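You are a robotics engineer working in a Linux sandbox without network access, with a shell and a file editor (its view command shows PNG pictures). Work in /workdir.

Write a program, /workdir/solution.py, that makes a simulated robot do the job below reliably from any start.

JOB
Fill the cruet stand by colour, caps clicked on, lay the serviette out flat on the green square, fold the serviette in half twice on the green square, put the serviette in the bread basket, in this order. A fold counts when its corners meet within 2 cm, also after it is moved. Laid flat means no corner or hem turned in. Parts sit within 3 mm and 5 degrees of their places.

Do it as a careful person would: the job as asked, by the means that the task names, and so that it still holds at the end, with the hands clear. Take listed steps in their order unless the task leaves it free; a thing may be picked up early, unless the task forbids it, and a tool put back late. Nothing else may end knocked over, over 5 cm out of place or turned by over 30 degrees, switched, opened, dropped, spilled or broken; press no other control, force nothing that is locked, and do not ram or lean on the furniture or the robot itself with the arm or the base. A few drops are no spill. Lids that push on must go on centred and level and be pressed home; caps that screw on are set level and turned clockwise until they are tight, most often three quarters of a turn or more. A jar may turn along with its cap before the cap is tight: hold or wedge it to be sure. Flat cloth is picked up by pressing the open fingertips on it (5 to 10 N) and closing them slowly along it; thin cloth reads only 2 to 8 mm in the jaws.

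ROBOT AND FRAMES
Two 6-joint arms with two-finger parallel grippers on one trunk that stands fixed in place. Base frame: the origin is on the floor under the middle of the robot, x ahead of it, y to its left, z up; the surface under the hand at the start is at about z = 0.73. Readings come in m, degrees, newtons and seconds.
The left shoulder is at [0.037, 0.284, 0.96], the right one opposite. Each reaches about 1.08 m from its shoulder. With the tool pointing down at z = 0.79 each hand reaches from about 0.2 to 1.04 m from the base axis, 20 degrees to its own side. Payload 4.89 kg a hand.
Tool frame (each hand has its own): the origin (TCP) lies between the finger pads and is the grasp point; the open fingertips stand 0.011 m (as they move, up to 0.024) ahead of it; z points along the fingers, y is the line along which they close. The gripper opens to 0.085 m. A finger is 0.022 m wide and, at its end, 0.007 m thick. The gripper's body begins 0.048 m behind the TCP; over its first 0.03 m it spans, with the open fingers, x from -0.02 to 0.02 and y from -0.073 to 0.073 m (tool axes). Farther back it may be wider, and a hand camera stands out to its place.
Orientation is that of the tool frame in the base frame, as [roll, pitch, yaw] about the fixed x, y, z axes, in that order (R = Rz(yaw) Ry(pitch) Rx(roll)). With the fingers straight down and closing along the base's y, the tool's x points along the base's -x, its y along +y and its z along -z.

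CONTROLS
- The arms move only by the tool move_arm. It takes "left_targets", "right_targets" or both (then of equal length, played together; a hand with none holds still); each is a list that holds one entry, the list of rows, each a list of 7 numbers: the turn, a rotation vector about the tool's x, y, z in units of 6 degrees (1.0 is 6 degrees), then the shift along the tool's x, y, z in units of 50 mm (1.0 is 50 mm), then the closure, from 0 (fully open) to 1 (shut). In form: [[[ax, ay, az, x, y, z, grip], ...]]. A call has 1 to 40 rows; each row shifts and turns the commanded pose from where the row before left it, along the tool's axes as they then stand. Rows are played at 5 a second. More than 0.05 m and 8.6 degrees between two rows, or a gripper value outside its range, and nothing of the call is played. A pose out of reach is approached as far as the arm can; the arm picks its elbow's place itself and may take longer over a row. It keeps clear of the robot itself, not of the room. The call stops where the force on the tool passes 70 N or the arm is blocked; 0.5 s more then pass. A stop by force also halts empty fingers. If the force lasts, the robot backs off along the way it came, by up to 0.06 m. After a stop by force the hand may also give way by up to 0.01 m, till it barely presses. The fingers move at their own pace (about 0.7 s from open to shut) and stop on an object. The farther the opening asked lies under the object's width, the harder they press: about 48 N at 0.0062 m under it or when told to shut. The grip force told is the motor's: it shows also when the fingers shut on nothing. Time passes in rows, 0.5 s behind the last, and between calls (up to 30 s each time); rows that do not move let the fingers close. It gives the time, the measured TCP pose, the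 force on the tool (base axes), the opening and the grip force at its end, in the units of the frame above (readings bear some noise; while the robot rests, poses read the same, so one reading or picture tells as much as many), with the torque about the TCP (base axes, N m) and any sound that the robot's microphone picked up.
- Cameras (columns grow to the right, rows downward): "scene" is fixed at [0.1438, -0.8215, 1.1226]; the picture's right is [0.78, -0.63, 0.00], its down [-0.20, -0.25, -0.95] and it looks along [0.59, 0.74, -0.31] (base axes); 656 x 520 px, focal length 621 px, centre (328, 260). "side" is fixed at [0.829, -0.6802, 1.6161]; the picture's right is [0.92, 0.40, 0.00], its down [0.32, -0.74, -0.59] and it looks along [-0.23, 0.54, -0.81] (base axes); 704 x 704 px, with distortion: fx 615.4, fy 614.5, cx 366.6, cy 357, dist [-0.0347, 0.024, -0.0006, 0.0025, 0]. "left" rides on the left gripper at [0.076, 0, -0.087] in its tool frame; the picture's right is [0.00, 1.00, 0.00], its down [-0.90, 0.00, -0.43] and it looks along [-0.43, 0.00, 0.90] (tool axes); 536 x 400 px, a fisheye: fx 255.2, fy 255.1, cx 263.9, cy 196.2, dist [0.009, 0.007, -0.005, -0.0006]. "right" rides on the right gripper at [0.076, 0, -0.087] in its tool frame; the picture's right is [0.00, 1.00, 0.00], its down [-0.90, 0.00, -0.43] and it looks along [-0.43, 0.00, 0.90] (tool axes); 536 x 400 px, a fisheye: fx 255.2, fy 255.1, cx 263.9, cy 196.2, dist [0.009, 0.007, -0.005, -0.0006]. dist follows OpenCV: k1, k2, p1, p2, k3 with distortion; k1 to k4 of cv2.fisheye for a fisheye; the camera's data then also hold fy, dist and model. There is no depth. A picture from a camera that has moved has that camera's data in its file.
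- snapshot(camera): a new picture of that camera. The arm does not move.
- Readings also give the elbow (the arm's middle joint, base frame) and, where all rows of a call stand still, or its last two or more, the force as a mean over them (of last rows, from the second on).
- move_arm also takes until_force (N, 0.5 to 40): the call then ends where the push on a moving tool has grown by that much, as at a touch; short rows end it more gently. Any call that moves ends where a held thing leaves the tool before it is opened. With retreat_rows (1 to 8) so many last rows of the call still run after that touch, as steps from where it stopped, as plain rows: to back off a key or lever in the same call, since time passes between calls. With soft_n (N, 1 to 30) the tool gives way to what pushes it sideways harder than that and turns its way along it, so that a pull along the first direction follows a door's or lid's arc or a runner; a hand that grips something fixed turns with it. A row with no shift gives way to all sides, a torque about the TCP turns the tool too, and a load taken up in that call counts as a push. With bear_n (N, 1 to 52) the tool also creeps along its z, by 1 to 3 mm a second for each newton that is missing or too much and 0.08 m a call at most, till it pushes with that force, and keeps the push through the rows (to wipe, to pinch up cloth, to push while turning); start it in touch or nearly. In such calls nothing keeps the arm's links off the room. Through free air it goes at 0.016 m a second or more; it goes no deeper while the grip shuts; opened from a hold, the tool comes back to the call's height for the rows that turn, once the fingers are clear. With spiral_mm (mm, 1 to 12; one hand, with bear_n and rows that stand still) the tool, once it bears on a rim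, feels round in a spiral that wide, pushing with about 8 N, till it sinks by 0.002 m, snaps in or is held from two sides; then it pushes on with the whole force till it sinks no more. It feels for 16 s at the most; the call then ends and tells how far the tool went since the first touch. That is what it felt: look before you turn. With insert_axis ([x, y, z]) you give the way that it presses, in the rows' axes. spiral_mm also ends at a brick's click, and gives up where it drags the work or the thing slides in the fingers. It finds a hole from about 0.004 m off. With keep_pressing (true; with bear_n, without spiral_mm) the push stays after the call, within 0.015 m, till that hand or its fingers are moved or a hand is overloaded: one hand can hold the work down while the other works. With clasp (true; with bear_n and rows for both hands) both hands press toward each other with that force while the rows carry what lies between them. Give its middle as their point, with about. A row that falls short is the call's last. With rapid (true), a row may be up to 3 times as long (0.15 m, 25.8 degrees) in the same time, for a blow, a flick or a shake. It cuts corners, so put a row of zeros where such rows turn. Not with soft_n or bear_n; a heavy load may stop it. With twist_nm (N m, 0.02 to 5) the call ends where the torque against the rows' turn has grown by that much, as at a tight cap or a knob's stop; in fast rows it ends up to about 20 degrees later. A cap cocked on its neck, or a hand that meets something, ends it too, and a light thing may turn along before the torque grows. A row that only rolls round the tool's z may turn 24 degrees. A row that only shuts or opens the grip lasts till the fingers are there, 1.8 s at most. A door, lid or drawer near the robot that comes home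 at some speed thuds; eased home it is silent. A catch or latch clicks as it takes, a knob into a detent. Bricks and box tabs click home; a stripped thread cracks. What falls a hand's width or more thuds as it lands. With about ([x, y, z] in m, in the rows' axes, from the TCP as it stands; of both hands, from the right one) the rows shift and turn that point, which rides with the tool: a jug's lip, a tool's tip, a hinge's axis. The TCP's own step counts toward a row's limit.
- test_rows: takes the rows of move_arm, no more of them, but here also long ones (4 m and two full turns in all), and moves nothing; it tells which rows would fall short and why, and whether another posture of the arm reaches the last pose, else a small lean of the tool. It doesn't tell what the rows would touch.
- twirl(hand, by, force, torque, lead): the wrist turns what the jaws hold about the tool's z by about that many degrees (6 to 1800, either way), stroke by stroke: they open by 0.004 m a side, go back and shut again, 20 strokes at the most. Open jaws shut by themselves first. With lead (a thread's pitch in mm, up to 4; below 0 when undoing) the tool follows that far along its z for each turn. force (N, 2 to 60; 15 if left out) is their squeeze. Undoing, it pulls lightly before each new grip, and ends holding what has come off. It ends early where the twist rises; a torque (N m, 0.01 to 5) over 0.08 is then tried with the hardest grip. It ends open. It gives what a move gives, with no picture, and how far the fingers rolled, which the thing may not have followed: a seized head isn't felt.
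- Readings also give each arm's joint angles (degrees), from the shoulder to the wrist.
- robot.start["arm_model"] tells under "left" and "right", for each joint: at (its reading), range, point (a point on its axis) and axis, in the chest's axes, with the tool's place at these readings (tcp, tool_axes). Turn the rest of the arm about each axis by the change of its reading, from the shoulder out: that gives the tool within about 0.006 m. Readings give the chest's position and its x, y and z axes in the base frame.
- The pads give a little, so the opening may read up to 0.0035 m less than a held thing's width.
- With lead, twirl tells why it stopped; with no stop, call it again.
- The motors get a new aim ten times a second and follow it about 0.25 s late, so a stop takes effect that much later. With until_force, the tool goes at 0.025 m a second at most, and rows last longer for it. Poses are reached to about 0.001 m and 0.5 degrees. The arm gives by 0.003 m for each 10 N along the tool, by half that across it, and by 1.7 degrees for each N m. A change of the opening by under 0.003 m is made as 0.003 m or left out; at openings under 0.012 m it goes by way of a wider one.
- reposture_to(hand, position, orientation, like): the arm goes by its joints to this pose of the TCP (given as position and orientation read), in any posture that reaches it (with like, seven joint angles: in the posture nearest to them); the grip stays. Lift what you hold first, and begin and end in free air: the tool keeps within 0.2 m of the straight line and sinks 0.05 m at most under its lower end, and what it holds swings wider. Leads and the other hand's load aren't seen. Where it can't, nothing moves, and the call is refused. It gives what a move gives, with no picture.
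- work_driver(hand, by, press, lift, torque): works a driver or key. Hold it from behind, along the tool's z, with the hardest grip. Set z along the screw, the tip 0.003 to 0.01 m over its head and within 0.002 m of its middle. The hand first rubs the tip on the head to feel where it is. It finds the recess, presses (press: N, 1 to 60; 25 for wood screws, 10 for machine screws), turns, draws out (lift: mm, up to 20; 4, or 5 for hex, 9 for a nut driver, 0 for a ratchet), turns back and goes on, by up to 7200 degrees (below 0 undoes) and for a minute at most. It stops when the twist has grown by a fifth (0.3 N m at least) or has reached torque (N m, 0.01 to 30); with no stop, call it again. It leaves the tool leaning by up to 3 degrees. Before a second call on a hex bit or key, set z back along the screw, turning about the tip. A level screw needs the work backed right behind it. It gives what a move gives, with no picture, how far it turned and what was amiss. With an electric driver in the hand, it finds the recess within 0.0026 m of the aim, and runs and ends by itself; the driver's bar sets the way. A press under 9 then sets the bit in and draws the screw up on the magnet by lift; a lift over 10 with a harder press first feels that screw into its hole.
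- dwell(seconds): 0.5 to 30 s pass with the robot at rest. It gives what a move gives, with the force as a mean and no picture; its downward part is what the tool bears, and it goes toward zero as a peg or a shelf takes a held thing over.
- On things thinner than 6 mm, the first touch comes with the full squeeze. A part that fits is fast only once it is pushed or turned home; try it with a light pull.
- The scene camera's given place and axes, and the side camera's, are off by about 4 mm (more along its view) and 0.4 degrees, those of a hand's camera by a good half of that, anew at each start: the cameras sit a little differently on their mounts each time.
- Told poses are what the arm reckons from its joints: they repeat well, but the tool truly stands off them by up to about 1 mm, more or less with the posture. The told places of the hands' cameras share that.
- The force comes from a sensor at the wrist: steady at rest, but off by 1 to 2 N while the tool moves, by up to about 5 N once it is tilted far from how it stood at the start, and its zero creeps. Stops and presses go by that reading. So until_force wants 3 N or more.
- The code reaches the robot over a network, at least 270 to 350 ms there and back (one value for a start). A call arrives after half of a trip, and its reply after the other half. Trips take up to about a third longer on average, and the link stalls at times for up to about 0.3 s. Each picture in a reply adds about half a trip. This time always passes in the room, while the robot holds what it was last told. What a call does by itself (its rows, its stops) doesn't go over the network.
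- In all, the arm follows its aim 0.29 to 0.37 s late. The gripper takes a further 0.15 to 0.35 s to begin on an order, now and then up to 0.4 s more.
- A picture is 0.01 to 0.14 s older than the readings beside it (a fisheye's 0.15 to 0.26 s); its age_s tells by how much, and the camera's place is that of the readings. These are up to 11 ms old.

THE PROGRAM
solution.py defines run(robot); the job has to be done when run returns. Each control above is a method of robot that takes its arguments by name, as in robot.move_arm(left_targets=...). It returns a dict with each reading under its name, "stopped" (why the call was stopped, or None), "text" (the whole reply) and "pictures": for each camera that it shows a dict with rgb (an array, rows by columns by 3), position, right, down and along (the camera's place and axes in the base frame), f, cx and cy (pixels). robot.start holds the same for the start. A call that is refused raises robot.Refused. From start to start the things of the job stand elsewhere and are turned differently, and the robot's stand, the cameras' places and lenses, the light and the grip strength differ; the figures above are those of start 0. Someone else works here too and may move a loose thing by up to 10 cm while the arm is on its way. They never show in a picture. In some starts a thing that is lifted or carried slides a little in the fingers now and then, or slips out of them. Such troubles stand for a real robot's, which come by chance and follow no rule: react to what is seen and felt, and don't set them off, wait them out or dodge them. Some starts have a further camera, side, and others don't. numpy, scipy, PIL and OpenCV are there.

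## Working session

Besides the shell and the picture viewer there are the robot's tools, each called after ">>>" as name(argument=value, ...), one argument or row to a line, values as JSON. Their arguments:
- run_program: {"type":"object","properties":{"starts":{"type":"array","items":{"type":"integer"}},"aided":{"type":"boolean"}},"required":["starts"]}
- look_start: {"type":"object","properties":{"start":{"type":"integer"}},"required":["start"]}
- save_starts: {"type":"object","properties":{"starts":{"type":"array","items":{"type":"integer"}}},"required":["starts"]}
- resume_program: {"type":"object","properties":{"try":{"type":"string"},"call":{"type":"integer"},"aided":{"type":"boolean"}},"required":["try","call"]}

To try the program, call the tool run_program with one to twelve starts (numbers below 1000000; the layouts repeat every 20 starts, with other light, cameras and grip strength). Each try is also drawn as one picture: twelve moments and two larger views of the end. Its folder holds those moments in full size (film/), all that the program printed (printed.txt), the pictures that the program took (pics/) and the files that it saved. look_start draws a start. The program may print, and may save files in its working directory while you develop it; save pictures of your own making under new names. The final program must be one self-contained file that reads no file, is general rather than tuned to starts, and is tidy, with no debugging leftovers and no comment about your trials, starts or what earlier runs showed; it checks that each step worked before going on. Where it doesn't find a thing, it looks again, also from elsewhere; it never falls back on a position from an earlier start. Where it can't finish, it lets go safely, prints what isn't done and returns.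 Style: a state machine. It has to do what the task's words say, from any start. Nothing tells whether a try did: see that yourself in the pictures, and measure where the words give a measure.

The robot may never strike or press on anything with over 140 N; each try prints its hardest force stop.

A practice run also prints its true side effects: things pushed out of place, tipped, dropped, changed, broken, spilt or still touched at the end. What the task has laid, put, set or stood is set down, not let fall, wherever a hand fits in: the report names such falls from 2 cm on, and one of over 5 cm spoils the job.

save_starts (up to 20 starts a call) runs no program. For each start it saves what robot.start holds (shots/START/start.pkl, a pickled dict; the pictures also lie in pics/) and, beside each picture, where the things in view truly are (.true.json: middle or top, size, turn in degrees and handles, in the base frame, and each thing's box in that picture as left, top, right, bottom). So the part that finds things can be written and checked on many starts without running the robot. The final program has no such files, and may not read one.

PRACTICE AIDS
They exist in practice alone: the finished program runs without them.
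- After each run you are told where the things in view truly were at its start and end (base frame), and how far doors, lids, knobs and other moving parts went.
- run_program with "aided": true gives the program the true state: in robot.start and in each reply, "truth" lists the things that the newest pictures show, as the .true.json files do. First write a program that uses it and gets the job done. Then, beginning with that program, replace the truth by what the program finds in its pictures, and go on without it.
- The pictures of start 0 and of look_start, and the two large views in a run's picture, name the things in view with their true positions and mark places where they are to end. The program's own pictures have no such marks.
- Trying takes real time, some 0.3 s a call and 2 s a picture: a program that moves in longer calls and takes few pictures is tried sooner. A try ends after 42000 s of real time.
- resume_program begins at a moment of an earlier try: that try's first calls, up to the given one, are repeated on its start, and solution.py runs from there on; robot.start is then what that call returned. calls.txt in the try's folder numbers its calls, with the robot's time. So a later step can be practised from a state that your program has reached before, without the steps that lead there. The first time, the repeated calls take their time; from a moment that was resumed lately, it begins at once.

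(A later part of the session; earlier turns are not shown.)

```bash
cd /workdir; cat dev/p7_cloth.py | head -420
```

```text
# ---------------------------------------------------------------- handling cloth

PINCH = 0.04                # the opening from which a corner or hem is pinched up
ONE_LAYER = 0.0014          # the jaws read at least this much on a pinched-up layer
LOOK_HEIGHT = 0.44
CLOSE_HEIGHT = 0.36


@dataclass(frozen=True)
class Scoop:
    """A hand that leans along way, one finger above the other, with the lower fingertip over a spot."""
    spot: np.ndarray
    way: float
    roll: float = 0.0
    lean: float = 52.0

    def pose(self, height, opening=0.0, back=0.0):
        pose = Pose(np.zeros(3), self.way + 90 + self.roll, tuple(self.lean * heading(self.way)), opening)
        axes = pose.axes
        lower = pose.ahead * axes[:, 2] - opening / 2 * np.sign(axes[2, 1]) * axes[:, 1]
        return pose.shifted(at(self.spot - back * heading(self.way), TABLE + height) - lower)

    def entry(self, opening):
        """From beside the cloth, below the table's top, to right under it."""
        low = -0.01 - 0.4 * opening
        return [self.pose(low, opening, 0.04), self.pose(low, opening), self.pose(-0.004, opening)]


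class Fingers:
    """What one or both hands do to cloth that lies on the table."""

    def __init__(self, arms):
        self.arms = arms

    def pose(self, hand, xy, height, yaw, lean=(0, 0), opening=0.0, level=False):
        """Fingertips at a height over xy; level keeps both of them equally high when the arm must lean to reach."""
        pose = Pose(np.zeros(3), yaw, tuple(lean), opening).tip_at(at(xy, TABLE + height))
        way = heading(yaw) * np.sign(heading(yaw) @ (xy - self.arms.base[hand][:2])) if level else None
        return self.arms.within_reach(hand, pose, way)

    def track(self, hand, spots, yaws, lean=(0, 0)):
        """Poses of the shut fingertips on the table, all with the lean that the farthest of them needs."""
        lean = max((self.pose(hand, xy, 0, 0, lean).lean for xy in spots), key=lambda needed: gap(needed, lean))
        return [self.pose(hand, xy, 0, yaw, lean) for xy, yaw in zip(spots, np.broadcast_to(yaws, len(spots)))]

    def can_follow(self, tracks):
        return self.arms.can_go({h: self.arms.over(h, track[0]) + track[1:] for h, track in tracks.items()})

    def approach(self, poses):
        """Brings the fingertips to just over the table at these poses; false if something is in their way."""
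        arms = self.arms
        if len(poses) == 1:
            arms.park(other(*poses))
        arms.move({h: arms.over(h, pose.raised(0.03)) for h, pose in poses.items()})
        if (any(np.linalg.norm(arms.measured(h).p - pose.raised(0.03).p) > 0.02 for h, pose in poses.items())
                or arms.move({h: [pose.raised(0.012), pose.raised(0.004)] for h, pose in poses.items()})):
            arms.rise(poses, 0.05)
            return False
        return True

    def press(self, hands, force):
        for _ in range(3):
            self.arms.move({h: self.arms.aim[h] for h in hands}, rows=4, bear_n=force)
            if all(self.arms.force(h)[2] > 0.4 * force for h in hands):
                break

    def drag(self, tracks, step=0.012):
        """Presses the fingertips on the cloth and slides it along the table; false if they didn't get there."""
        arms = self.arms
        if not self.approach({h: track[0] for h, track in tracks.items()}):
            return False
        self.press(tracks, 6)
        legs = {h: [pose.raised(arms.aim[h].p[2] - track[0].p[2]) for pose in track[1:]] for h, track in tracks.items()}
        return not arms.move(legs, step, bear_n=6)

    def slide(self, tracks, step=0.012):
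        self.drag(tracks, step)
        self.arms.rise(tracks, 0.04, 0.02)

    def holds(self, hand):
        return self.arms.aim[hand].opening < 0.001 and 0.0005 < self.arms.width(hand) < 0.02 and hand not in self.arms.emptied

    def pinch(self, hand, pose, force=9, drift=(0, 0)):
        """Presses the open fingertips on the cloth and shuts them along it, rocking a little, while the hand drifts."""
        arms = self.arms
        self.press([hand], force)
        aim = arms.aim[hand]
        steps = [replace(aim.spread(pose.opening * (1 - k / 10)).shifted(at(drift, 0) * k / 10), yaw=aim.yaw + k % 2)
                 for k in range(1, 11)]
        arms.move({hand: steps + steps[-1:]})
        if not self.holds(hand) or arms.width(hand) < ONE_LAYER:
            raise Slipped

    def unpinch(self, shifts):
        """Opens the fingers while they press on the table, which draws the pinched fold flat again."""
        arms = self.arms
        self.press(shifts, 4)
        steps = {h: [replace(arms.aim[h].spread(0.054 * k / 8).shifted(at(shift, 0) * k / 8), yaw=arms.aim[h].yaw + k % 2)
                     for k in (1, 2, 3, 4, 5, 6, 7, 8, 8)] for h, shift in shifts.items()}
        arms.move(steps)
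        arms.rise(shifts, 0.04, 0.015)

    def carry(self, legs, step):
        """A move along waypoints with the cloth in the fingers."""
        if self.arms.move(legs, step) == OUT_OF_REACH:
            self.arms.move({h: leg[-1] for h, leg in legs.items()}, step)
        if not all(self.holds(h) and np.linalg.norm(self.arms.measured(h).p - leg[-1].p) < 0.06 for h, leg in legs.items()):
            raise Slipped

    def scoop(self, scoops, opening):
        """Brings a finger up under cloth that stands out over the table's edge, and shuts the other down on it."""
        arms, entries = self.arms, {h: scoop.entry(opening) for h, scoop in scoops.items()}
        if arms.move({h: arms.over(h, entry[0]) for h, entry in entries.items()}):
            arms.rise(scoops, 0.05)
            raise Slipped
        if not arms.move({h: entry[1:] for h, entry in entries.items()}, 0.012):
            arms.move({h: scoop.pose(0.0, 0.015, -0.002) for h, scoop in scoops.items()}, 0.004)
            arms.move({h: [scoop.pose(0.001, 0.0, -0.003)] * 2 for h, scoop in scoops.items()}, rows=2)
            if all(map(self.holds, scoops)):
                return
        self.unscoop(scoops, opening)
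        raise Slipped

    def unscoop(self, scoops, opening):
        self.arms.move({h: scoop.entry(opening)[::-1] for h, scoop in scoops.items()}, 0.012)

    def release(self, scoops, height, rise):
        """Opens leaning fingers a little and draws them out from between the layers."""
        self.arms.move({h: scoop.pose(height, 0.015) for h, scoop in scoops.items()}, rows=3)
        self.arms.move({h: [scoop.pose(height + rise, 0.015, 0.03), scoop.pose(height + 0.05, 0.015, 0.04)]
                        for h, scoop in scoops.items()}, 0.012)


class Bench:
    """Knows where the green square, the table's near edge, the basket and the serviette are."""

    def __init__(self, arms, eyes):
        self.arms, self.eyes, self.fingers = arms, eyes, Fingers(arms)
        self.green = self.basket = self.where = None
        self.edge = None        # the table's near edge, along the green square's first axis

    def find_green(self):
        for xy in ((0.62, 0.25), (0.75, 0.45), (0.55, 0.0), (0.8, 0.1)):
            for _ in range(3):
                plan = Plan(self.eyes.look("left", xy, LOOK_HEIGHT), xy, 0.45, TABLE, 0.002)
                patch = green_patch(plan)
                if patch.sum() * plan.cell ** 2 < 0.02:
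                    break
                square = Square.around(plan.xy[patch])
                if abs(square.size[0] - square.size[1]) < 0.015 and square.size.min() > SIDE + 0.03:
                    return self.measure_green(plan.view, square)
                xy = square.centre + 0.5 * (square.centre - xy)
        raise Stuck("the green square is not to be seen")

    def measure_green(self, first, square):
        views = [first] + [self.eyes.look("left", square.centre, height, yaw)
                           for height, yaw in ((LOOK_HEIGHT, 90), (0.33, 0), (LOOK_HEIGHT, -90))]
        sightings = [(view, green_edges(view, square), None) for view in views]
        shape = lambda x: Square(x[:2], np.degrees(x[2]), (x[3], x[3]))
        misfit = lambda x, view, pixels, _: shape(x).outside(view.points(pixels, TABLE))
        self.green = shape(self.eyes.calibrate("left", [s for s in sightings if len(s[1]) > 8], misfit,
                                               [*square.centre, np.radians(square.turn), square.size.mean()]))
        self.edge = -wood_before(View(views[1].picture, self.eyes.mount["left"]), self.green)

    def feel_edge(self):
        """Touches the table's near edge with the side of the shut fingers."""
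        arms, green = self.arms, self.green
        arms.park("left")
        for guess in self.edge - np.arange(0, 0.07, 0.03):
            start, end = (self.fingers.pose("right", green.point(guess + run, -0.05), -0.008, green.turn) for run in (-0.035, 0.02))
            arms.move({"right": arms.over("right", start.raised(0.016))})
            touched = not arms.move({"right": start}, 0.004, until_force=4) and arms.move({"right": end}, 0.004, until_force=4)
            self.edge = green.local(arms.measured("right").tip[:2])[0] + 0.011
            arms.move({"right": [start.to(start.p, arms.aim["right"].p[2]), start.raised(0.05)]})
            if touched:
                return
        raise Stuck("the table's near edge is not to be felt")

    def find_basket(self):
        places = [self.green.point(*place) for place in ((0.15, -0.65), (0.05, -0.4), (0, -0.8), (0.3, -0.55))]
        for xy in places if self.basket is None else [self.basket.centre] + places:
            for _ in range(3):
                basket = basket_in(self.eyes.look("right", xy, CLOSE_HEIGHT), xy)
                if basket is None:
                    break
                if gap(basket.centre, xy) < 0.04:
                    self.basket = basket
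                    return
                xy = basket.centre
        raise Stuck("the basket is not to be seen")

    def hand_for(self, xy):
        return "left" if self.green.local(xy)[1] > -0.42 else "right"

    def look(self, height):
        """Finds the cloth, first where it was last, and takes it in from above."""
        places = [self.green.point(*place) for place in ((0, -0.3), (0, 0), (0.1, -0.6), (0, 0.3), (0.25, -0.2))]
        for xy in places if self.where is None else [self.where] + places:
            for _ in range(4):
                plan = Plan(self.eyes.look(self.hand_for(xy), xy, height), xy, 0.32)
                cloth = Cloth(plan, self.on_table(plan.xy, 0.006))
                if not cloth.found:
                    break
                self.where = (cloth.points.min(0) + cloth.points.max(0)) / 2
                if cloth.whole and gap(self.where, xy) < 0.07:
                    return cloth
                xy, height = self.where, height + (0 if cloth.whole else 0.04)
        raise Stuck("the serviette is not to be seen")

    def look_again(self, cloth):
        """Adds a picture from farther left, which shows whether the corners lie on the table."""
        second = self.eyes.look("left", self.where + [0, 0.14], LOOK_HEIGHT)
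        return Cloth(cloth.plan, cloth.table, Plan(second, self.where, 0.32))

    def on_table(self, points, margin):
        """Whether points lie so far clear of the table's near edge."""
        return self.green.local(points)[..., 0] > self.edge + margin

    def overhangs(self, cloth):
        return not self.on_table(cloth.outline, 0.009).all()

    def on_green(self, cloth):
        return self.green.outside(cloth.outline).max() < 0.0

    def in_basket(self, cloth):
        return self.basket is not None and self.basket.outside(cloth.outline).max() < 0.005


# ---------------------------------------------------------------- spreading the serviette

CORNER_GRIP = 0.036         # from a corner's tip to where it is pinched
CORNER_PRESS = 0.024        # and to where a fingertip slides it


def lay_path(end, trail, length):
    """Places and heights along which a hanging length of cloth is swept onto the table and drawn out to the end."""
    return [(end + run * trail, height) for run, height in
            ((length + 0.055, length + 0.012), (length - 0.015, length - 0.03), (0.012, 0.025), (0, 0.003))]


def yaws_for(turn):
    """The first and last yaw of a hand that turns by so much and ends with its fingers closing along x."""
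    last = 90 if turn > 0 else -90
    return last - turn, last


class Lay:
    """The way of two hands that hold one hem; the cloth is to end beyond them (1) or between them and the robot (-1)."""

    def __init__(self, fingers, green, centre, beyond, yaws):
        self.fingers, self.green, self.centre, self.yaws = fingers, green, centre, yaws
        self.trail = beyond * green.axes[0]
        self.path = lay_path(centre - self.trail * (SIDE / 2 - 0.035), self.trail, SIDE - 0.025)

    def pair(self, xy, height, apart):
        aside, crowd = self.green.axes[1], np.clip((0.21 - apart) * 200, 0, 22)
        return {h: self.fingers.pose(h, xy + SIGN[h] * aside * apart / 2, height, self.green.turn + self.yaws[h],
                                     -SIGN[h] * crowd * aside, level=height < 0.03) for h in HANDS}

    def top(self, apart):
        return self.pair(self.path[1][0], SIDE + 0.06, apart)

    def lift(self, grips):
        """From the grips up to the top, while the hem turns about its middle."""
        top = self.top(min(gap(grips["left"].tip, grips["right"].tip) - 0.005, 0.205))
        first, last = ((pair["left"].tip - pair["right"].tip)[:2] / 2 for pair in (grips, top))
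        legs = {h: [grips[h].raised(0.02)] for h in HANDS}
        for share in (0.15, 0.4, 0.7, 1):
            poses = {h: grips[h].blend(top[h], share) for h in HANDS}
            middle = (poses["left"].tip + poses["right"].tip)[:2] / 2
            half = np.interp(share, (0, 1), np.linalg.norm([first, last], axis=1)) * heading(
                bearing(first) + share * wrap(bearing(last) - bearing(first)))
            z = np.interp(share ** 0.6, (0, 1), (TABLE, top["left"].tip[2]))
            for h, pose in poses.items():
                legs[h].append(self.fingers.arms.within_reach(h, pose.tip_at(at(middle + SIGN[h] * half, z))))
        return legs

    def down(self, apart):
        stages = [self.pair(xy, height, apart) for xy, height in self.path]
        return {h: [stage[h] for stage in stages] for h in HANDS}


class Spreader:
    """Works a crumpled cloth flat on the green square, a step at a time."""

    def __init__(self, bench):
        self.bench, self.arms, self.fingers = bench, bench.arms, bench.fingers
        self.steps = []
        self.best = 0.0         # the largest area so far
        self.stale = 0          # the steps since it last grew
        self.chance = np.random.default_rng(0)

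    def streak(self, step):
        """How many times in a row this step was the last one taken."""
        return len(list(itertools.takewhile(step.__eq__, reversed(self.steps))))

    def since(self, *steps):
        """The steps taken since the last of these."""
        return list(itertools.takewhile(lambda step: step not in steps, reversed(self.steps)))

    def step(self, cloth):
        self.best, self.stale = (cloth.area, 0) if cloth.area > self.best + 0.003 else (self.best, self.stale + 1)
        try:
            self.choose(cloth)
        except Slipped:
            self.set_down()

    def start_afresh(self):
        self.best, self.stale = 0.0, 0

    def choose(self, cloth):
        bench = self.bench
        if cloth.open and self.streak("square up") < 3 and self.square_up(cloth):
            return
        flattest = cloth.area > 0.93 * SIDE ** 2
        tuck = self.pick_tuck(cloth) if flattest or not self.streak("tease") or not any(cloth.hems()) else None
        if tuck and (self.strip(cloth, tuck) if abs(self.to_robot(tuck)) < 60
                     else self.spin(cloth, np.clip(1.1 * self.to_robot(tuck), -100, 100))):
            return
        if self.stale > (20 if self.best > 0.8 * SIDE ** 2 else 9) or bench.hand_for(bench.where) == "right":
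            return self.shake_out(cloth)
        if min(self.streak("lift"), self.stale) < 2:
            if cloth.corners and not cloth.open:
                cloth = bench.look_again(cloth)
            plan = self.plan_lift(cloth.hems())
            if not plan and self.stale and cloth.area < 0.8 * SIDE ** 2:
                plan = self.plan_lift(cloth.part_hems(0.19 if self.stale < 3 else 0.14))
            if plan:
                return self.lift_and_lay(*plan)
        return self.tease(cloth)

    def square_up(self, cloth):
        """Slides two corners of an open cloth to their places, so that the rest is drawn flat behind them."""
        arms, green, options = self.arms, self.bench.green, []
        tips, ideal = cloth.squared()
        shift = green.centre - tips.mean(0)
        slack = np.array([(tip - place) @ c.inward for tip, place, c in zip(tips, ideal, cloth.corners)]).clip(0)
        for i in range(4):
            pair = [i, (i + 1) % 4]
            out = heading(green.facing(bearing(tips[pair].mean(0) - tips.mean(0))).turn)
            need, sideways = shift @ out, shift @ across(out)
            most = max(need, 0.025)
            middle = green.centre + out * np.clip(0.025 - need, 0, 0.028) - across(out) * (sideways - np.clip(sideways, -most, most))
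            starts = [tips[k] + CORNER_PRESS * cloth.corners[k].inward for k in pair]
            ends = [middle + (SIDE / 2 + 0.002 - CORNER_PRESS / np.sqrt(2)) * (out + side * across(out)) for side in (-1, 1)]
            options.append((need + 2 * slack[pair].sum(), middle, starts, ends))
        for _, middle, starts, ends in sorted(options, key=lambda option: -option[0])[:2]:
            order = np.argsort([-(start @ [0.5, 1]) for start in starts])
            tracks = {h: self.fingers.track(h, [starts[k], ends[k]], bearing(starts[k] - arms.base[h][:2]))
                      for h, k in zip(HANDS, order)}
            if self.bench.on_table(np.array(starts), 0.02).all() and self.fingers.can_follow(tracks):
                self.steps.append("square up")
                self.fingers.slide(tracks)
                self.bench.where = middle
                return True
        return False

    def tease(self, cloth):
        """Drags the cloth by a free corner, else by its rim, so that what lies tucked under it trails out."""
        self.steps.append("tease")
        bench, green, count, options = self.bench, self.bench.green, self.streak("tease"), []
        by_rim = count % 3 == 1 and cloth.area < 0.7 * SIDE ** 2
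        core = cloth.core(0.014)
        nearest = cloth.outline[np.argmin(cloth.outline @ green.axes[0])]
        room = Square(green.point(0.02, -0.08), green.turn, (0.32, 0.48))
        for way in map(heading, range(0, 360, 15)):
            grips = [(c.tip + CORNER_PRESS * c.inward, -(c.ahead, c.behind)[k] @ way + 0.3 * ((count + k) % 2))
                     for c in cloth.corners if -c.inward @ way > 0.2 for k in (0, 1)]
            if not grips or by_rim:
                grips = [(core[np.argmax(core @ way)], -2.0 if cloth.corners and not by_rim else 0.0)]
            for start, merit in grips:
                runs = [run for run in np.arange(0.04, 0.25, 0.01) if room.outside(start + run * way) < 0
                        and (way @ green.axes[0] >= 0 or bench.on_table(nearest + run * way, 0.04))]
                if runs and bench.on_table(start, 0.015):
                    end = start + max(runs) * way
                    options.append((merit + 5 * max(runs) - gap(end, room.centre) + 0.2 * self.chance.random(), start, end))
        if not options:
            raise Stuck("the serviette lies where it can't be dragged")
        _, start, end = max(options, key=lambda option: option[0])
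        self.fingers.slide({"left": self.fingers.track("left", [start, end], wrap(bearing(end - start) + 90, 180))}, 0.02)
        bench.where = bench.where + 0.8 * (end - start)

    def pick_tuck(self, cloth):
        """The turned-in corner or hem to open next, if the cloth is flat enough for that."""
        tucks, strips = list(cloth.tucks()), self.since("lift", "tease", "shake out").count("strip")
        if cloth.area < 0.8 * SIDE ** 2 or strips >= 4 or self.streak("spin") >= 2 or max(t.depth for t in tucks) > 0.065:
            return None
        if any(tuck.hides_corner for tuck in tucks):
            return min((tuck for tuck in tucks if tuck.hides_corner), key=lambda tuck: abs(self.to_robot(tuck)))
        tucks = [tuck for tuck in tucks if tuck.depth > max(t.depth for t in tucks) - 0.01]
        return sorted(tucks, key=lambda tuck: abs(self.to_robot(tuck)))[-(strips % 2 and not self.streak("spin"))]

    def to_robot(self, tuck):
        """The turn that points a tuck at the table's near edge."""
        return wrap(self.bench.green.turn + 180 - bearing(tuck.out))

    def spin(self, cloth, turn):
        """Turns the cloth about its middle, with a fingertip on either side."""
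        green, shares = self.bench.green, np.linspace(0, 1, 8)
        way = green.turn + 90 - turn / 2
        radius = min(0.14, *(gap(cloth.rim(SIGN[h] * heading(way), 0.025), cloth.centre) for h in HANDS))
        offsets = np.array([(radius + 0.002 * share) * heading(way + share * turn) for share in shares])
        for aside in (-0.1, -0.15, -0.05, -0.2):
            goal = green.point(0.01, aside)
            middles = cloth.centre + np.outer(shares, goal - cloth.centre)
            tracks = {h: self.fingers.track(h, middles + SIGN[h] * offsets, (shares - 0.5) * turn - 15 * SIGN[h]) for h in HANDS}
            if self.fingers.can_follow(tracks):
                self.steps.append("spin")
                self.fingers.slide(tracks)
                self.bench.where = goal
                return True
        return False

    def strip(self, cloth, tuck):
        """Slides a tuck out over the table's edge and back under a hovering fingertip, so that the edge strips it open."""
        arms, fingers, green, edge = self.arms, self.fingers, self.bench.green, self.bench.edge
        core, turn, shares = cloth.core(0.016), self.to_robot(tuck), np.linspace(0, 1, 5)
        behind = tuck.foot - (np.clip(tuck.depth, 0.02, 0.04) + 0.014) * tuck.out
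        lead, tail = core[np.argmin(np.linalg.norm(core - behind, axis=1))], cloth.rim(-tuck.out, 0.025)
        overhang = (tuck.foot - lead) @ tuck.out - 0.011
```

```bash
cd /workdir; sed -n 420,760p dev/p7_cloth.py
```

```text
        overhang = (tuck.foot - lead) @ tuck.out - 0.011
        pull = at((2 * overhang + 0.025) * green.axes[0], 0)
        turned = lambda v, by: np.linalg.norm(v) * heading(bearing(v) + by)
        for aside, front in itertools.product((-0.1, -0.15, -0.05, -0.2, 0), HANDS[::1 if turn > 0 else -1]):
            goal = green.point(edge - overhang + (tuck.foot - cloth.centre) @ tuck.out, aside)
            tracks = {h: fingers.track(h, [cloth.centre + s * (goal - cloth.centre) + turned(spot - cloth.centre, s * turn)
                                           for s in shares], green.turn + (shares - 1) * turn)
                      for h, spot in ((front, lead), (other(front), tail))}
            hover = [fingers.pose(front, goal + turned(spot - cloth.centre, turn), 0.0045, green.turn)
                     for spot in (lead, tuck.foot - 0.008 * tuck.out)]
            if fingers.can_follow({front: tracks[front] + [hover[1], hover[1].shifted(pull)],
                                   other(front): tracks[other(front)] + [tracks[other(front)][-1].shifted(by) for by in (0, pull)]}):
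                break
        else:
            return False
        self.steps.append("strip")
        if fingers.drag(tracks):
            arms.move({front: hover}, 0.008)
            arms.move({h: arms.aim[h].shifted(pull) for h in HANDS}, 0.006)
            arms.move({front: arms.aim[front].shifted(at(-0.008 * green.axes[0], 0))})
            fingers.press([front], 8)
        arms.rise(HANDS, 0.04, 0.02)
        self.bench.where = goal + pull[:2]
        return True

    def shake_out(self, cloth):
        """Lifts the cloth by one spot of its rim, so that its folds fall open."""
        self.steps.append("shake out")
        self.start_afresh()
        bench, box, core = self.bench, cloth.box(), cloth.core(0.02)
        hand, out = bench.hand_for(bench.where), box.axes[np.argmin(box.size)]
        out = out * np.sign(out.sum())
        spot, floor = box.centre + out * box.size.min() / 2 + across(out) * self.chance.uniform(-0.04, 0.04), 0.0
        if bench.basket is not None and bench.basket.outside(core).min() < -0.04:
            spot, floor = bench.basket.centre, 0.006
        spot = core[np.argmin(np.linalg.norm(core - spot, axis=1))]
        first, last = yaws_for(wrap(90 - bearing(out)))
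        grip = self.fingers.pose(hand, spot, floor, first, opening=PINCH, level=True)
        if self.fingers.approach({hand: grip}):
            self.fingers.pinch(hand, grip)
            self.sweep(hand, last)

    def sweep(self, hand, yaw):
        """Lays what hangs from one hand out along the table."""
        arms, fingers, green = self.arms, self.fingers, self.bench.green
        end, aim, aside = green.point(0.02, 0.1 if hand == "left" else -0.05), arms.aim[hand], green.axes[1]
        up = arms.within_reach(hand, aim.raised(max(TABLE + 0.34 - aim.tip[2], 0)))
        fingers.carry({hand: [up] + [fingers.pose(hand, xy, height, yaw) for xy, height in lay_path(end, -aside, 0.33)]}, 0.035)
        fingers.unpinch({hand: (0, 0)})
        self.bench.where = end - 0.17 * aside

    def plan_lift(self, hems):
        """The best way for both hands to take the ends of a hem and lay the cloth down again, or None."""
        arms, bench, plans = self.arms, self.bench, []
        inset = CORNER_GRIP + 0.006 * (self.steps.count("slip") % 3)
        for a, b in hems:
            for corners, beyond in (({"left": a, "right": b}, 1), ({"left": b, "right": a}, -1)):
                turn = wrap(bearing(corners["left"].tip - corners["right"].tip) - 90)
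                if -105 < turn < 75 and all(bench.on_table(c.tip + inset * c.inward, 0.03) for c in (a, b)):
                    merit = min(a.match, b.match) + 0.15 * beyond - abs(turn) / 500 - 20 * max(a.height, b.height)
                    plans.append((merit + 0.15 * self.stale * self.chance.random(), corners, beyond, turn))
        for _, corners, beyond, turn in sorted(plans, key=lambda plan: -plan[0]):
            crowd = np.clip((0.26 - gap(corners["left"].tip, corners["right"].tip)) * 170, 0, 24)
            grips, drifts, yaws = {}, {}, {}
            for hand, corner in corners.items():
                spot, yaw = corner.tip + inset * corner.inward, -SIGN[hand] * (90 - 45 * beyond)
                start = yaw + turn + wrap(bearing(corner.inward) - yaw - turn)
                azimuth = bearing(spot - arms.base[hand][:2])
                flip = 0 if abs(start - azimuth) < 145 else -180 * np.sign(start - azimuth)
                grips[hand] = self.fingers.pose(hand, spot, 0, start + flip, crowd * corner.inward, PINCH, True)
                drifts[hand] = -SIGN[hand] * beyond * across(corner.inward) * PINCH / 2
                yaws[hand] = yaw + flip
            for aside in (0, -0.07, -0.14, -0.21):
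                lay = Lay(self.fingers, bench.green, bench.green.point(0.02 * beyond, aside), beyond, yaws)
                pinched = {h: grips[h].spread(0).shifted(at(drifts[h], -0.005)) for h in HANDS}
                lift, down = lay.lift(pinched), lay.down(SIDE - 0.04)
                legs = {h: arms.over(h, grips[h].raised(-0.01))[1:] + [pinched[h]] + lift[h] + down[h] for h in HANDS}
                if all(arms.reaches(h, pose) for h in HANDS for pose in legs[h]) and arms.can_go(legs):
                    return grips, drifts, lay
        return None

    def lift_and_lay(self, grips, drifts, lay):
        """Lifts the cloth by two corners, draws their hem taut and lays it down with the rest trailing out behind."""
        self.steps.append("lift")
        arms, fingers = self.arms, self.fingers
        if not fingers.approach(grips):
            return
        for hand in HANDS:
            fingers.pinch(hand, grips[hand], drift=drifts[hand])
        fingers.carry(lay.lift({h: arms.aim[h] for h in HANDS}), 0.035)
        arms.move(lay.top(SIDE - 0.02), 0.005, until_force=3)
        if not all(map(fingers.holds, HANDS)):
            raise Slipped
        fingers.carry(lay.down(gap(arms.measured("left").tip, arms.measured("right").tip) - 0.005), 0.03)
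        fingers.unpinch({h: 0.025 * unit(SIGN[h] * lay.green.axes[1] - lay.trail) for h in HANDS})
        self.bench.where = lay.centre

    def set_down(self):
        """After a slip, lays down whatever the hands still hold and takes them clear."""
        self.steps.append("slip")
        arms, fingers = self.arms, self.fingers
        shut = [h for h in HANDS if arms.aim[h].opening < 0.001]
        low = [h for h in shut if arms.measured(h).tip[2] < TABLE + 0.02 and np.linalg.norm(arms.aim[h].lean) < 45]
        keepers = [h for h in shut if h not in low and fingers.holds(h)][:1]
        if low:
            fingers.unpinch({h: (0, 0) for h in low})
        for hand in HANDS:
            if hand not in keepers:
                arms.move({hand: arms.aim[hand].spread(PINCH).raised(0.03)})
                if keepers:
                    arms.park(hand)
        for hand in keepers:
            try:
                self.sweep(hand, float(np.clip(arms.aim[hand].yaw, -90, 90)))
            except Slipped:
                arms.move({hand: arms.aim[hand].spread(PINCH)})


# ---------------------------------------------------------------- folding the serviette

OVERHANG = 0.023            # so far the cloth stands out over the table's edge to be taken by its faces
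CLEARANCE = 0.016           # from the table's edge to the middle of a fingertip that passes it
BITE = 0.021                # how far in from the cloth's side the fingertips take it
FOLD_OPENING, CARRY_OPENING = 0.06, 0.075
SLANTS = ((12, 12, 15), (12, 20, 15), (12, 12, 7), (6, 20, 15))     # left and right hand at the edge, right hand at the end


class Turnover:
    """The way of a hand that takes a near corner at the table's edge and turns it over onto the far one."""

    def __init__(self, bench, hand, near, far, layers, slants):
        side, green = SIGN[hand], bench.green
        beyond, high = {1: (-0.003, 0.06), 2: (-0.011, 0.072)}[layers]
        start = np.array([bench.edge - CLEARANCE, near[1] - side * BITE])
        end = far + (start - near) * [-1, 1] + [beyond, -side * 0.003]
        first, last = (slants[0], 15) if hand == "left" else slants[1:]

        def scoop(share):
            turned = np.clip((share - 0.05) / 0.85, 0, 1)
            way = green.turn - side * (90 - first + turned * (first + last))
            return Scoop(green.point(*(start + share * (end - start))), way, side * 180 * turned, 52 - 2 * turned)

        run, self.low = end[0] - start[0], 0.012
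        self.first, self.last = scoop(0), scoop(1)
        self.arc = [self.first.pose(self.low, back=-0.003)] + [scoop(share).pose(height) for share, height in (
            (0.05, 0.028), (high / run, high), (0.5, high), (1 - 0.8 * (high - self.low) / run, high), (1, self.low))]


class Folder:
    """Folds the flat cloth from the table's edge and carries it to the basket; places are in the green square's axes."""

    def __init__(self, bench):
        self.bench, self.arms, self.fingers = bench, bench.arms, bench.fingers
        self.lanes = {}
        self.loose = 0.0        # the bearing from the folded cloth's middle to its loose hems or corners
        self.size = SIDE / 2    # the side of the cloth when folded twice

    def ends(self, cloth):
        """The near and far corners; those that hang over the edge are reckoned from the far ones."""
        green = self.bench.green
        near, far = ({h: green.local(pair[h]) for h in HANDS} for pair in cloth.ends(green.turn))
        if self.bench.overhangs(cloth):
            near = {h: far[h] + SIDE * unit(near[h] - far[h]) for h in HANDS}
        return near, far

    def plan_fold(self, near, far, layers):
        for slants in SLANTS:
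            turns = {h: Turnover(self.bench, h, near[h], far[h], layers, slants) for h in HANDS}
            if self.fingers.can_follow({h: turn.first.entry(FOLD_OPENING) + turn.arc for h, turn in turns.items()}):
                return turns
        return None

    def lane(self, layers):
        """Where across the green square both arms can best fold a cloth of so many layers."""
        if layers not in self.lanes:
            green, half = self.bench.green, SIDE / 2 / layers
            room = green.size[1] / 2 - half - 0.008
            lanes = np.linspace(-room, room, 7 * layers)
            ideal = lambda lane: [{h: np.array([self.bench.edge - OVERHANG + run, lane + SIGN[h] * half]) for h in HANDS}
                                  for run in (0, SIDE)]
            good = [lane for lane in lanes if self.plan_fold(*ideal(lane), layers)]
            if not good:
                raise Stuck("the arms can't reach round the table's edge")
            self.lanes[layers] = np.mean(good)
        return self.lanes[layers]

    def slide_end(self, pair, outward, along, aside, inset):
        """Presses the cloth just inside a pair of corners and draws that end out to a place."""
        green, line = self.bench.green, pair["left"] - pair["right"]
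        half = np.linalg.norm(line) / 2 - 0.02
        crowd = np.clip((0.2 - 2 * half) * 200, 0, 20)
        tracks = {}
        for h in HANDS:
            start = pair[h] + outward * inset * across(unit(line)) - SIGN[h] * 0.02 * unit(line)
            spots = [green.point(*start), green.point(along - outward * inset, aside + SIGN[h] * half)]
            tracks[h] = self.fingers.track(h, spots, green.turn, -SIGN[h] * crowd * green.axes[1])
        self.fingers.slide(tracks)
        self.bench.where = green.point(along - outward * SIDE / 2, aside)

    def to_edge(self, cloth, layers):
        self.slide_end(self.ends(cloth)[0], -1, self.bench.edge - OVERHANG, self.lane(layers), 0.04)

    def draw_back(self, cloth):
        far = self.ends(cloth)[1]
        self.slide_end(far, 1, SIDE / 2 - 0.01, (far["left"][1] + far["right"][1]) / 2, 0.025)

    def hangs_well(self, cloth, layers):
        """Whether the cloth lies square to the table's edge and stands out over it as it should."""
        near, far = self.ends(cloth)
        return (cloth.roughness() < 0.014 and all(abs(gap(*pair.values()) - SIDE / layers) < 0.014 for pair in (near, far))
                and all(abs(self.bench.edge - near[h][0] - OVERHANG) < 0.009 and abs(near[h][1] - far[h][1]) < 0.02 for h in HANDS))

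    def fold(self, cloth, layers):
        """Takes both near corners by their faces and lays them on the far ones."""
        arms, fingers = self.arms, self.fingers
        near, far = self.ends(cloth)
        turns = self.plan_fold(near, far, layers)
        if not turns:
            raise Slipped
        firsts, arcs = {h: turn.first for h, turn in turns.items()}, {h: turn.arc for h, turn in turns.items()}
        fingers.scoop(firsts, FOLD_OPENING)
        try:
            fingers.carry({h: arc[:2] for h, arc in arcs.items()}, 0.015)
            fingers.carry({h: arc[2:] for h, arc in arcs.items()}, 0.022)
        except Slipped:
            gone = int(np.argmin([np.linalg.norm(pose.p - arms.aim["left"].p) for pose in arcs["left"]]))
            if gone < len(arcs["left"]) - 1:
                arms.move({h: arcs[h][:max(gone, 1)][::-1] + [firsts[h].pose(0.001)] for h in HANDS}, 0.022)
                fingers.unscoop(firsts, FOLD_OPENING)
                raise
        arms.move({h: arc[-1] for h, arc in arcs.items()}, 0.01)
        fingers.release({h: turn.last for h, turn in turns.items()}, turns["left"].low, 0.0)
        self.loose = 0.0 if layers == 1 else self.loose / 2
        self.bench.where = self.bench.green.point(*(far["left"] + far["right"]) / 2 - [SIDE / 4, 0])

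    def askew(self, cloth):
        """The turn that would bring the halved cloth's loose hems to the right or, if they are near it, to the left."""
        box = cloth.box()
        self.loose = wrap(self.loose + wrap(box.turn + 90 * np.argmin(box.size) - self.bench.green.turn - self.loose, 180))
        turn = wrap(-90 - self.loose)
        return turn if abs(turn) < 120 else wrap(turn, 180)

    def turn_half(self, cloth):
        """Turns the halved cloth end on to the robot, with a fingertip near each of the two corners that lead."""
        green, turn = self.bench.green, 0.85 * self.askew(cloth)
        box = cloth.box().facing(green.turn + self.loose)
        arm = (box.size / 2 - 0.022) * [-np.sign(turn), 1] @ box.axes
        arm = arm * np.sign(arm @ heading(green.turn + 90 - turn / 2))
        shares = np.linspace(0, 1, 8)
        offsets = np.array([(np.linalg.norm(arm) + 0.0015 * share) * heading(bearing(arm) + share * turn) for share in shares])
        for aside in self.lane(2) - np.arange(0, 0.16, 0.05):
            goal = green.point(-0.04, aside)
            middles = box.centre + np.outer(shares, goal - box.centre)
            tracks = {h: self.fingers.track(h, middles + SIGN[h] * offsets, -30 - 15 * SIGN[h] + (shares - 1) * turn) for h in HANDS}
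            if self.fingers.can_follow(tracks):
                self.fingers.slide(tracks)
                self.loose, self.bench.where = self.loose + turn, goal
                return
        raise Stuck("the arms can't turn the folded serviette")

    def quarter(self, cloth):
        """The square of the cloth that is folded twice, described so that its loose corners are near right."""
        green, box = self.bench.green, cloth.box()
        if self.bench.overhangs(cloth):
            box = box.facing(green.turn)
            box = Square(box.point((box.size[0] - self.size) / 2, 0), box.turn, (self.size, box.size[1]))
        box = box.facing(green.turn + self.loose + 135)
        self.loose = box.turn - green.turn - 135
        if not self.bench.overhangs(cloth):
            self.size = box.size[0]
        return box

    def keeps_shape(self, cloth):
        """Whether the cloth that was folded twice is still a square of its size."""
        return cloth.roughness() < 0.02 and np.abs(self.quarter(cloth).size - 0.152).max() < 0.018

    def corner_scoop(self, aside):
        green = self.bench.green
        return Scoop(green.point(self.bench.edge - CLEARANCE, aside + BITE + 0.006), green.turn + 75, -180)

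    def corners_to_edge(self, cloth):
        """Turns and slides the folded cloth under the open fingers, so that its loose corners stand out over the edge."""
        green, box = self.bench.green, self.quarter(cloth)
        turn = 1.08 * np.clip(wrap(green.turn - box.turn), -95, 95)
        asides = green.local(box.centre)[1] + np.array([0, -0.03, 0.03, -0.06, 0.06, -0.1, 0.1])
        aside = next((a for a in asides if all(self.fingers.can_follow({"right": self.corner_scoop(a - SIDE / 4 + off).entry(CARRY_OPENING)})
                                               for off in (-0.015, 0.015))), asides[0])
        goal = green.point(self.bench.edge - OVERHANG + self.size / 2, aside)
        pose = lambda xy, yaw: self.fingers.pose("left", xy, 0, green.turn + yaw, opening=FULL_OPEN, level=True)
        self.fingers.slide({"left": [pose(box.centre, -turn / 2), pose((box.centre + goal) / 2, turn / 2), pose(goal, turn / 2)]})
        self.loose, self.bench.where = self.loose + turn, goal

    def loose_corner(self, cloth):
        """The loose corners' place if they stand out over the edge as they should, else None."""
        green, box = self.bench.green, self.quarter(cloth)
        corner = green.local(box.point(*-box.size / 2))
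        return corner if abs(wrap(box.turn - green.turn)) < 10 and abs(self.bench.edge - corner[0] - OVERHANG - 0.002) < 0.009 else None

    def into_basket(self, corner):
        """Takes all four corners at once and draws the cloth over the basket's rim, so that it lands flat."""
        bench, arms, fingers, green = self.bench, self.arms, self.fingers, self.bench.green
        grip = self.corner_scoop(corner[1])
        arms.park("left")
        fingers.scoop({"right": grip}, CARRY_OPENING)
        lifted = lambda by, height: Scoop(grip.spot + by @ green.axes, green.turn + 70, -180, 48).pose(height)
        lookout = fingers.pose("right", bench.basket.point(0.06, 0.28), 0.25, green.turn - 15)
        fingers.carry({"right": [grip.pose(0.03), lifted((0.04, 0.03), 0.15), lifted((0.08, 0), 0.24), lookout]}, 0.03)
        seen = basket_in(bench.eyes.take("right"), bench.basket.centre)
        if seen and gap(seen.centre, bench.basket.centre) > 0.015:
            bench.basket = seen
        basket, bench.where = bench.basket, bench.basket.centre
        scoops = [(Scoop(basket.point(along, aside), basket.turn + way, -180, 48), height) for along, aside, way, height in (
            (0.087, 0.179, 70, 0.23), (0.062, 0.135, 70, 0.17), (0.017, 0.057, 85, 0.11), (-0.02, -0.008, 97, 0.063),
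            (-0.041, -0.043, 100, 0.039))]
        poses = [scoop.pose(height) for scoop, height in scoops]
        fingers.carry({"right": poses[:1]}, 0.03)
        if arms.move({"right": poses[1:]}, 0.013) and np.linalg.norm(arms.aim["right"].p - poses[-1].p) > 0.02:
            raise Slipped
        fingers.release({"right": scoops[-1][0]}, scoops[-1][1], 0.012)
```

```bash
cd /workdir; cat dev/p8_job.py; cat dev/p3_cloth_vision.py
```

```text
# ---------------------------------------------------------------- the job

MOST_TRIES = 8
MOST_CLOTH_LOOKS = 75
CLOTH_STAGES = ((1, "laid flat on the green square"), (2, "folded once"), (4, "folded twice"), (np.inf, "in the basket"))


class Job:
    """The state machine: each state does one thing and returns the next state, or None at the end."""

    def __init__(self, robot):
        self.arms = Arms(robot)
        self.eyes = Eyes(self.arms)
        self.bench = Bench(self.arms, self.eyes)
        self.cruets, self.spreader, self.folder = Cruets(self.bench), Spreader(self.bench), Folder(self.bench)
        self.part = self.cloth = None
        self.looks = 0
        self.layers = 0         # 1 once the cloth lay flat on the green square, then 2 and 4

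    def survey(self):
        self.bench.find_green()
        self.bench.feel_edge()
        return self.find_stand

    def find_stand(self):
        self.bench.find_basket()
        self.cruets.find_stand()
        return self.take_stock

    def take_stock(self):
        self.cruets.take_stock()
        return self.pick_part

    def pick_part(self):
        cruets = self.cruets
        if not cruets.missing():
            return self.check_stand
        self.part = cruets.missing()[0]
        if len(cruets.tried[self.part]) >= MOST_TRIES:
            raise Stuck(f"the {self.part} won't go into its place")
        if self.part not in cruets.loose:
            return self.raise_part
        return self.place_part if cruets.pick(self.part) else self.take_stock

    def raise_part(self):
        lying = self.cruets.find_lying(self.part)
        if lying is None:
            raise Stuck(f"the {self.part} is not to be seen on the table")
        return self.turn_upright(1) if self.cruets.pick_lying(self.part, *lying) else self.take_stock

    def turn_over(self):
        return self.turn_upright(2)

    def turn_upright(self, quarters):
        try:
            self.cruets.turn_upright(self.part, quarters)
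        except Slipped:
            self.cruets.let_go(self.part)
            return self.take_stock
        return self.pick_part

    def place_part(self):
        try:
            if not self.cruets.place(self.part):
                return self.turn_over
        except Slipped:
            return self.put_back
        return self.press_cap if self.part.name == "cap" else self.pick_part

    def press_cap(self):
        if -0.004 < self.cruets.press_home(self.part) < 0.001:
            return self.pick_part
        self.cruets.take_off(self.part)
        return self.put_back

    def put_back(self):
        self.cruets.put_back(self.part)
        return self.find_stand

    def check_stand(self):
        return self.pick_part if self.cruets.astray() else self.check_cloth

    def look_at_cloth(self):
        self.looks += 1
        if self.looks > MOST_CLOTH_LOOKS:
            raise Stuck("the serviette didn't come right")
        self.cloth = self.bench.look(CLOSE_HEIGHT if self.layers == 4 else LOOK_HEIGHT)
        return self.cloth

    def check_cloth(self):
        """Looks at the cloth and picks the step that it is ready for."""
        bench, folder, cloth = self.bench, self.folder, self.look_at_cloth()
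        if self.layers == 2 and cloth.folded(4):
            self.layers = 4
            bench.find_basket()
        if self.layers == 4 and folder.keeps_shape(cloth):
            if bench.in_basket(cloth):
                return None
            if bench.hand_for(cloth.centre) == "left":
                return self.corners_to_edge if folder.loose_corner(cloth) is None else self.put_in_basket
        if self.layers in (1, 2) and cloth.folded(2):
            self.layers = 2
            return self.turn_half if abs(folder.askew(cloth)) > 25 else self.bring_to_edge
        if cloth.flat(0.008 + 0.0005 * min(self.spreader.steps.count("square up"), 8)) and bench.on_green(cloth):
            self.layers = 1
            return self.bring_to_edge
        if self.layers:
            self.layers = 0
            self.spreader.start_afresh()
        return self.spread

    def spread(self):
        self.spreader.step(self.cloth)
        return self.check_cloth

    def turn_half(self):
        self.folder.turn_half(self.cloth)
        return self.check_cloth

    def bring_to_edge(self):
        self.folder.to_edge(self.cloth, self.layers)
        return self.fold if self.folder.hangs_well(self.look_at_cloth(), self.layers) else self.draw_back

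    def draw_back(self):
        if self.bench.overhangs(self.cloth):
            self.folder.draw_back(self.cloth)
        return self.check_cloth

    def fold(self):
        try:
            self.folder.fold(self.cloth, self.layers)
        except Slipped:
            self.look_at_cloth()
            return self.draw_back
        return self.check_cloth

    def corners_to_edge(self):
        self.folder.corners_to_edge(self.cloth)
        return self.check_cloth

    def put_in_basket(self):
        try:
            self.folder.into_basket(self.folder.loose_corner(self.cloth))
        except Slipped:
            self.spreader.set_down()
        return self.check_cloth

    def give_up(self, reason):
        """Sets down what the hands hold and tells what is left to do."""
        left = [f"the {part} is not in its place" for part in self.cruets.missing()]
        left += [f"the serviette is not {stage}" for layers, stage in CLOTH_STAGES if self.layers < layers]
        print(f"Stopped, as {reason}. Not done: {'; '.join(left)}.")
        if self.cruets.missing() and self.part in self.cruets.loose and self.cruets.holds(self.part):
            self.cruets.put_back(self.part)
        elif not self.cruets.missing() and any(map(self.bench.fingers.holds, HANDS)):
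            self.spreader.set_down()


def run(robot):
    job = Job(robot)
    state = job.survey
    try:
        while state:
            state = state()
        print("Done: the stand is filled and the folded serviette lies in the basket.")
    except (Stuck, robot.Refused) as reason:
        job.give_up(reason)
    for hand in HANDS:
        job.arms.park(hand)

# ---------------------------------------------------------------- finding the serviette

SIDE = 0.294                # the serviette's side
CHECK = 0.039               # the pitch of its white lines
MARGINS = (0.023, 0.033)    # from a hem to the first white line, on opposite sides


@dataclass
class Corner:
    """A corner of the cloth's outline; ahead and behind lead along its hems, anticlockwise and clockwise."""
    tip: np.ndarray
    ahead: np.ndarray
    behind: np.ndarray
    blunt: float
    margins: tuple = (0.0, 0.0)
    match: float = 0.0
    height: float = 0.0

    @property
    def inward(self):
        return unit(self.ahead + self.behind)


@dataclass
class Tuck:
    """The fold of a corner or hem that is turned in: a point of it, the way out from it and the flap's depth."""
    foot: np.ndarray
    out: np.ndarray
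    depth: float
    hides_corner: bool


class Cloth:
    """The serviette as seen from above: its patch, its outline and those of its own corners that lie free."""

    def __init__(self, plan, table, second=None):
        self.plan, self.table = plan, table
        yellow = (plan.blue < -0.3) & (plan.green > 0) & (plan.green < 0.27)
        like = (plan.green - 0.2 * plan.blue > 0.085) & (plan.green < 0.34) & ((plan.blue < -0.12) | (plan.light > 0.05))
        self.mask = plan.best_patch(plan.tidy(plan.tidy(like & table, 0.002, 0.004), 0.009, 0.005), yellow)
        self.area = self.mask.sum() * plan.cell ** 2
        self.found = (self.mask & yellow).sum() * plan.cell ** 2 > 0.002
        self.corners = []
        if not self.found:
            return
        self.points = plan.xy[self.mask]
        self.centre = self.points.mean(0)
        self.whole = plan.seen[ndimage.binary_dilation(self.mask, iterations=3)].all()
        self.outline = plan.outline(self.mask)
        self.wedges = list(self.find_wedges())
        for corner in self.wedges:
            self.read_pattern(corner)
            if second is not None:
                corner.height = self.height_at(corner, second)
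        self.corners = [c for c in self.wedges if c.match > 0.7 and c.height < 0.008 and c.blunt < 0.0105]

    def find_wedges(self):
        """Places where two straight stretches of the outline meet at about a right angle."""
        edge, span = self.outline, np.arange(8, 41)
        index = np.arange(len(edge))[:, None]
        sides = []
        for sign in (1, -1):
            stretch = edge[(index + sign * span) % len(edge)]
            middle = stretch.mean(1)
            way = np.einsum("k,ikj->ij", span - span.mean(), stretch)
            way /= np.linalg.norm(way, axis=1, keepdims=True)
            normal = np.stack([-way[:, 1], way[:, 0]], -1)
            sides.append((middle, way, np.einsum("ikj,ij->ik", stretch - middle[:, None], normal).std(1)))
        (a, ahead, rough_a), (b, behind, rough_b) = sides
        sine = ahead[:, 0] * behind[:, 1] - ahead[:, 1] * behind[:, 0]
        along = ((b - a)[:, 0] * behind[:, 1] - (b - a)[:, 1] * behind[:, 0]) / np.maximum(sine, 0.1)
        tips = a + along[:, None] * ahead
        blunt = np.linalg.norm(tips - edge, axis=1)
        cost = np.where(sine > 0.88, blunt + 3 * (rough_a + rough_b), 1.0)
        for i in np.flatnonzero((cost == ndimage.minimum_filter1d(cost, 41, mode="wrap")) & (cost < 0.016)):
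            yield Corner(tips[i], ahead[i], behind[i], blunt[i])

    def read_pattern(self, corner):
        """Compares the corner's print with that of the cloth's own corners."""
        steps = np.arange(0.005, 0.048, 0.0015)
        from_ahead, from_behind = np.meshgrid(steps, steps, indexing="ij")
        grid = corner.tip + from_behind[..., None] * corner.ahead + from_ahead[..., None] * corner.behind
        white = self.plan.sample(self.plan.blue, grid)
        white = unit((white - white.mean()).ravel())
        tried = [m + d for m in MARGINS for d in (-0.003, -0.0015, 0, 0.0015, 0.003)]
        for one, two in itertools.product(tried, tried):
            lines = np.exp(-((from_ahead - one) / 0.005) ** 2) + np.exp(-((from_behind - two) / 0.005) ** 2)
            match = white @ unit((lines - lines.mean()).ravel())
            if match > corner.match:
                corner.match, corner.margins = match, (one, two)

    def height_at(self, corner, second):
        """The corner's height over the table, from its shift between two views."""
        steps = np.arange(-0.004, 0.04, 0.0015)
        grid = corner.tip + steps[:, None, None] * corner.ahead + steps[None, :, None] * corner.behind
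        eye = self.plan.view.eye
        if second.sample(second.seen, grid).min() < 0.5:
            return 0.0
        look = lambda plan, where: np.stack([plan.sample(t, where) for t in (plan.green, plan.blue)])
        here, heights = look(self.plan, grid), np.arange(-0.004, 0.035, 0.001)
        unlike = [(look(second, grid + (eye - second.view.eye)[:2] * h / (eye[2] - TABLE - h)) - here).std((1, 2)).sum()
                  for h in heights]
        return float(heights[np.argmin(unlike)])

    @property
    def open(self):
        """Whether all four corners lie free and nearly as far apart as on the flat cloth."""
        tips = np.array([c.tip for c in self.corners]).reshape(-1, 2)
        sides = np.linalg.norm(tips - np.roll(tips, 1, 0), axis=1)
        return len(tips) == 4 and sides.min() > 0.88 * SIDE and self.area > 0.9 * SIDE ** 2

    def flat(self, within):
        """Whether it lies as a full square with no corner or hem turned in."""
        if not self.open:
            return False
        tips, ideal = self.squared()
        square = Square(ideal.mean(0), bearing(ideal[1] - ideal[0]), (SIDE, SIDE))
        return (self.area > 0.98 * SIDE ** 2 and np.linalg.norm(tips - ideal, axis=1).max() < within
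                and square.outside(self.outline).min() > -within)

    def tucks(self):
        """On a cloth that is all but flat: for each corner of the full square, the straight edge that cuts most off it."""
        box = Square.around(self.outline)
        hull = cv2.approxPolyDP(cv2.convexHull(np.float32(self.outline * 1000)), 1.5, True)[:, 0] / 1000
        edges = [(a, b, -across(unit(b - a))) for a, b in zip(hull, np.roll(hull, -1, 0)) if gap(a, b) > 0.014]
        for signs in itertools.product((1, -1), repeat=2):
            tip = box.point(*signs * np.maximum(SIDE - box.size / 2, box.size / 2))
            a, b, out = max(edges, key=lambda edge: (tip - edge[0]) @ edge[2])
            foot = a + np.clip((tip - a) @ across(out), 0, gap(a, b)) * across(out)
            yield Tuck(foot, out, (tip - a) @ out, all(gap(corner.tip, foot) > 0.04 for corner in self.corners))

    def squared(self):
        """The four corners, and those of the true square that lies closest to them."""
        tips = np.array([c.tip for c in self.corners])
        middle = tips.mean(0)
        turn = bearing(sum(heading(bearing(tip - middle) - 90 * k) for k, tip in enumerate(tips)))
        return tips, np.array([middle + SIDE / np.sqrt(2) * heading(turn + 90 * k) for k in range(4)])

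    def box(self):
        """The rectangle whose sides run along the outline."""
        shape = lambda x: Square(x[:2], np.degrees(x[2]), x[3:])
        around = Square.around(self.outline)
        guess = [*around.centre, np.radians(around.turn), *(around.size - 0.004)]
        return shape(least_squares(lambda x: shape(x).outside(self.outline), guess, loss="soft_l1", f_scale=0.002).x)

    def core(self, depth):
        """The places on the cloth that lie at least so far inside its outline."""
        inside = ndimage.distance_transform_edt(self.mask) * self.plan.cell
        return self.plan.xy[inside >= min(depth, inside.max())]

    def rim(self, way, depth):
        """The last place so far inside the outline on the line from the cloth's middle along way."""
        core = self.core(depth) - self.centre
        return self.centre + core[np.argmax(core @ way - 3 * np.abs(core @ across(way)))]

    def ends(self, forward):
        """The corners of a rectangular outline as seen along a bearing: the near pair and the far pair, by hand."""
        box = self.box().facing(forward)
        local, pairs = box.local(self.outline), ({}, {})
        for (pair, end), hand in itertools.product(zip(pairs, (-1, 1)), HANDS):
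            signs = np.array([end, SIGN[hand]])
            beside = np.abs(box.size / 2 - local * signs - 0.025) < 0.015
            extents = [(local * signs)[beside[:, 1 - k] & (local[:, k] * signs[k] > 0), k] for k in (0, 1)]
            pair[hand] = box.point(*signs * [np.median(e) if len(e) else box.size[k] / 2 for k, e in enumerate(extents)])
        return pairs

    def roughness(self):
        """How far the outline strays from its rectangle."""
        return np.abs(self.box().outside(self.outline)).max()

    def folded(self, layers):
        """Whether the outline is the clean rectangle of two or four layers whose edges meet."""
        box = self.box()
        off = box.outside(self.outline)
        narrow, long = sorted(box.size)
        if layers == 2:
            return 0.138 < narrow < 0.155 and 0.285 < long < 0.308 and -0.009 < off.min() and off.max() < 0.01
        return 0.136 < narrow and long < 0.16 and -0.013 < off.min() and off.max() < 0.009

    def hems(self):
        """Pairs of free corners that belong to the same hem, in anticlockwise order."""
        for a, b in itertools.permutations(self.corners, 2):
            way = unit(b.tip - a.tip)
            aligned = min(a.ahead @ way, -b.behind @ way) > 0.78
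            same_print = abs(a.margins[0] - b.margins[1]) < 0.0065
            if aligned and same_print and 0.10 < gap(a.tip, b.tip) < SIDE + 0.015:
                yield a, b

    def part_hems(self, shortest):
        """The same for a free corner and the place where one of its hems stops running straight."""
        for corner, sign in itertools.product(self.corners, (1, -1)):
            first = np.argmin(np.linalg.norm(self.outline - corner.tip, axis=1))
            run = self.outline[(first + sign * np.arange(10, 290)) % len(self.outline)] - corner.tip
            chords = [chord for k, chord in enumerate(run) if np.abs(run[:k + 1] @ across(unit(chord))).max() < 0.012
                      and unit(chord) @ (corner.ahead if sign > 0 else corner.behind) > 0.85]
            if chords and np.linalg.norm(chords[-1]) > shortest:
                way = unit(chords[-1])
                hems = (sign * across(way), -way)[::sign]
                end = Corner(corner.tip + chords[-1], *hems, 0.0, match=np.linalg.norm(chords[-1]) / SIDE)
                if self.plan.sample(self.mask, end.tip + np.outer((0.025, 0.055), end.inward)).min() > 0.5:
                    yield (corner, end)[::sign]
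```

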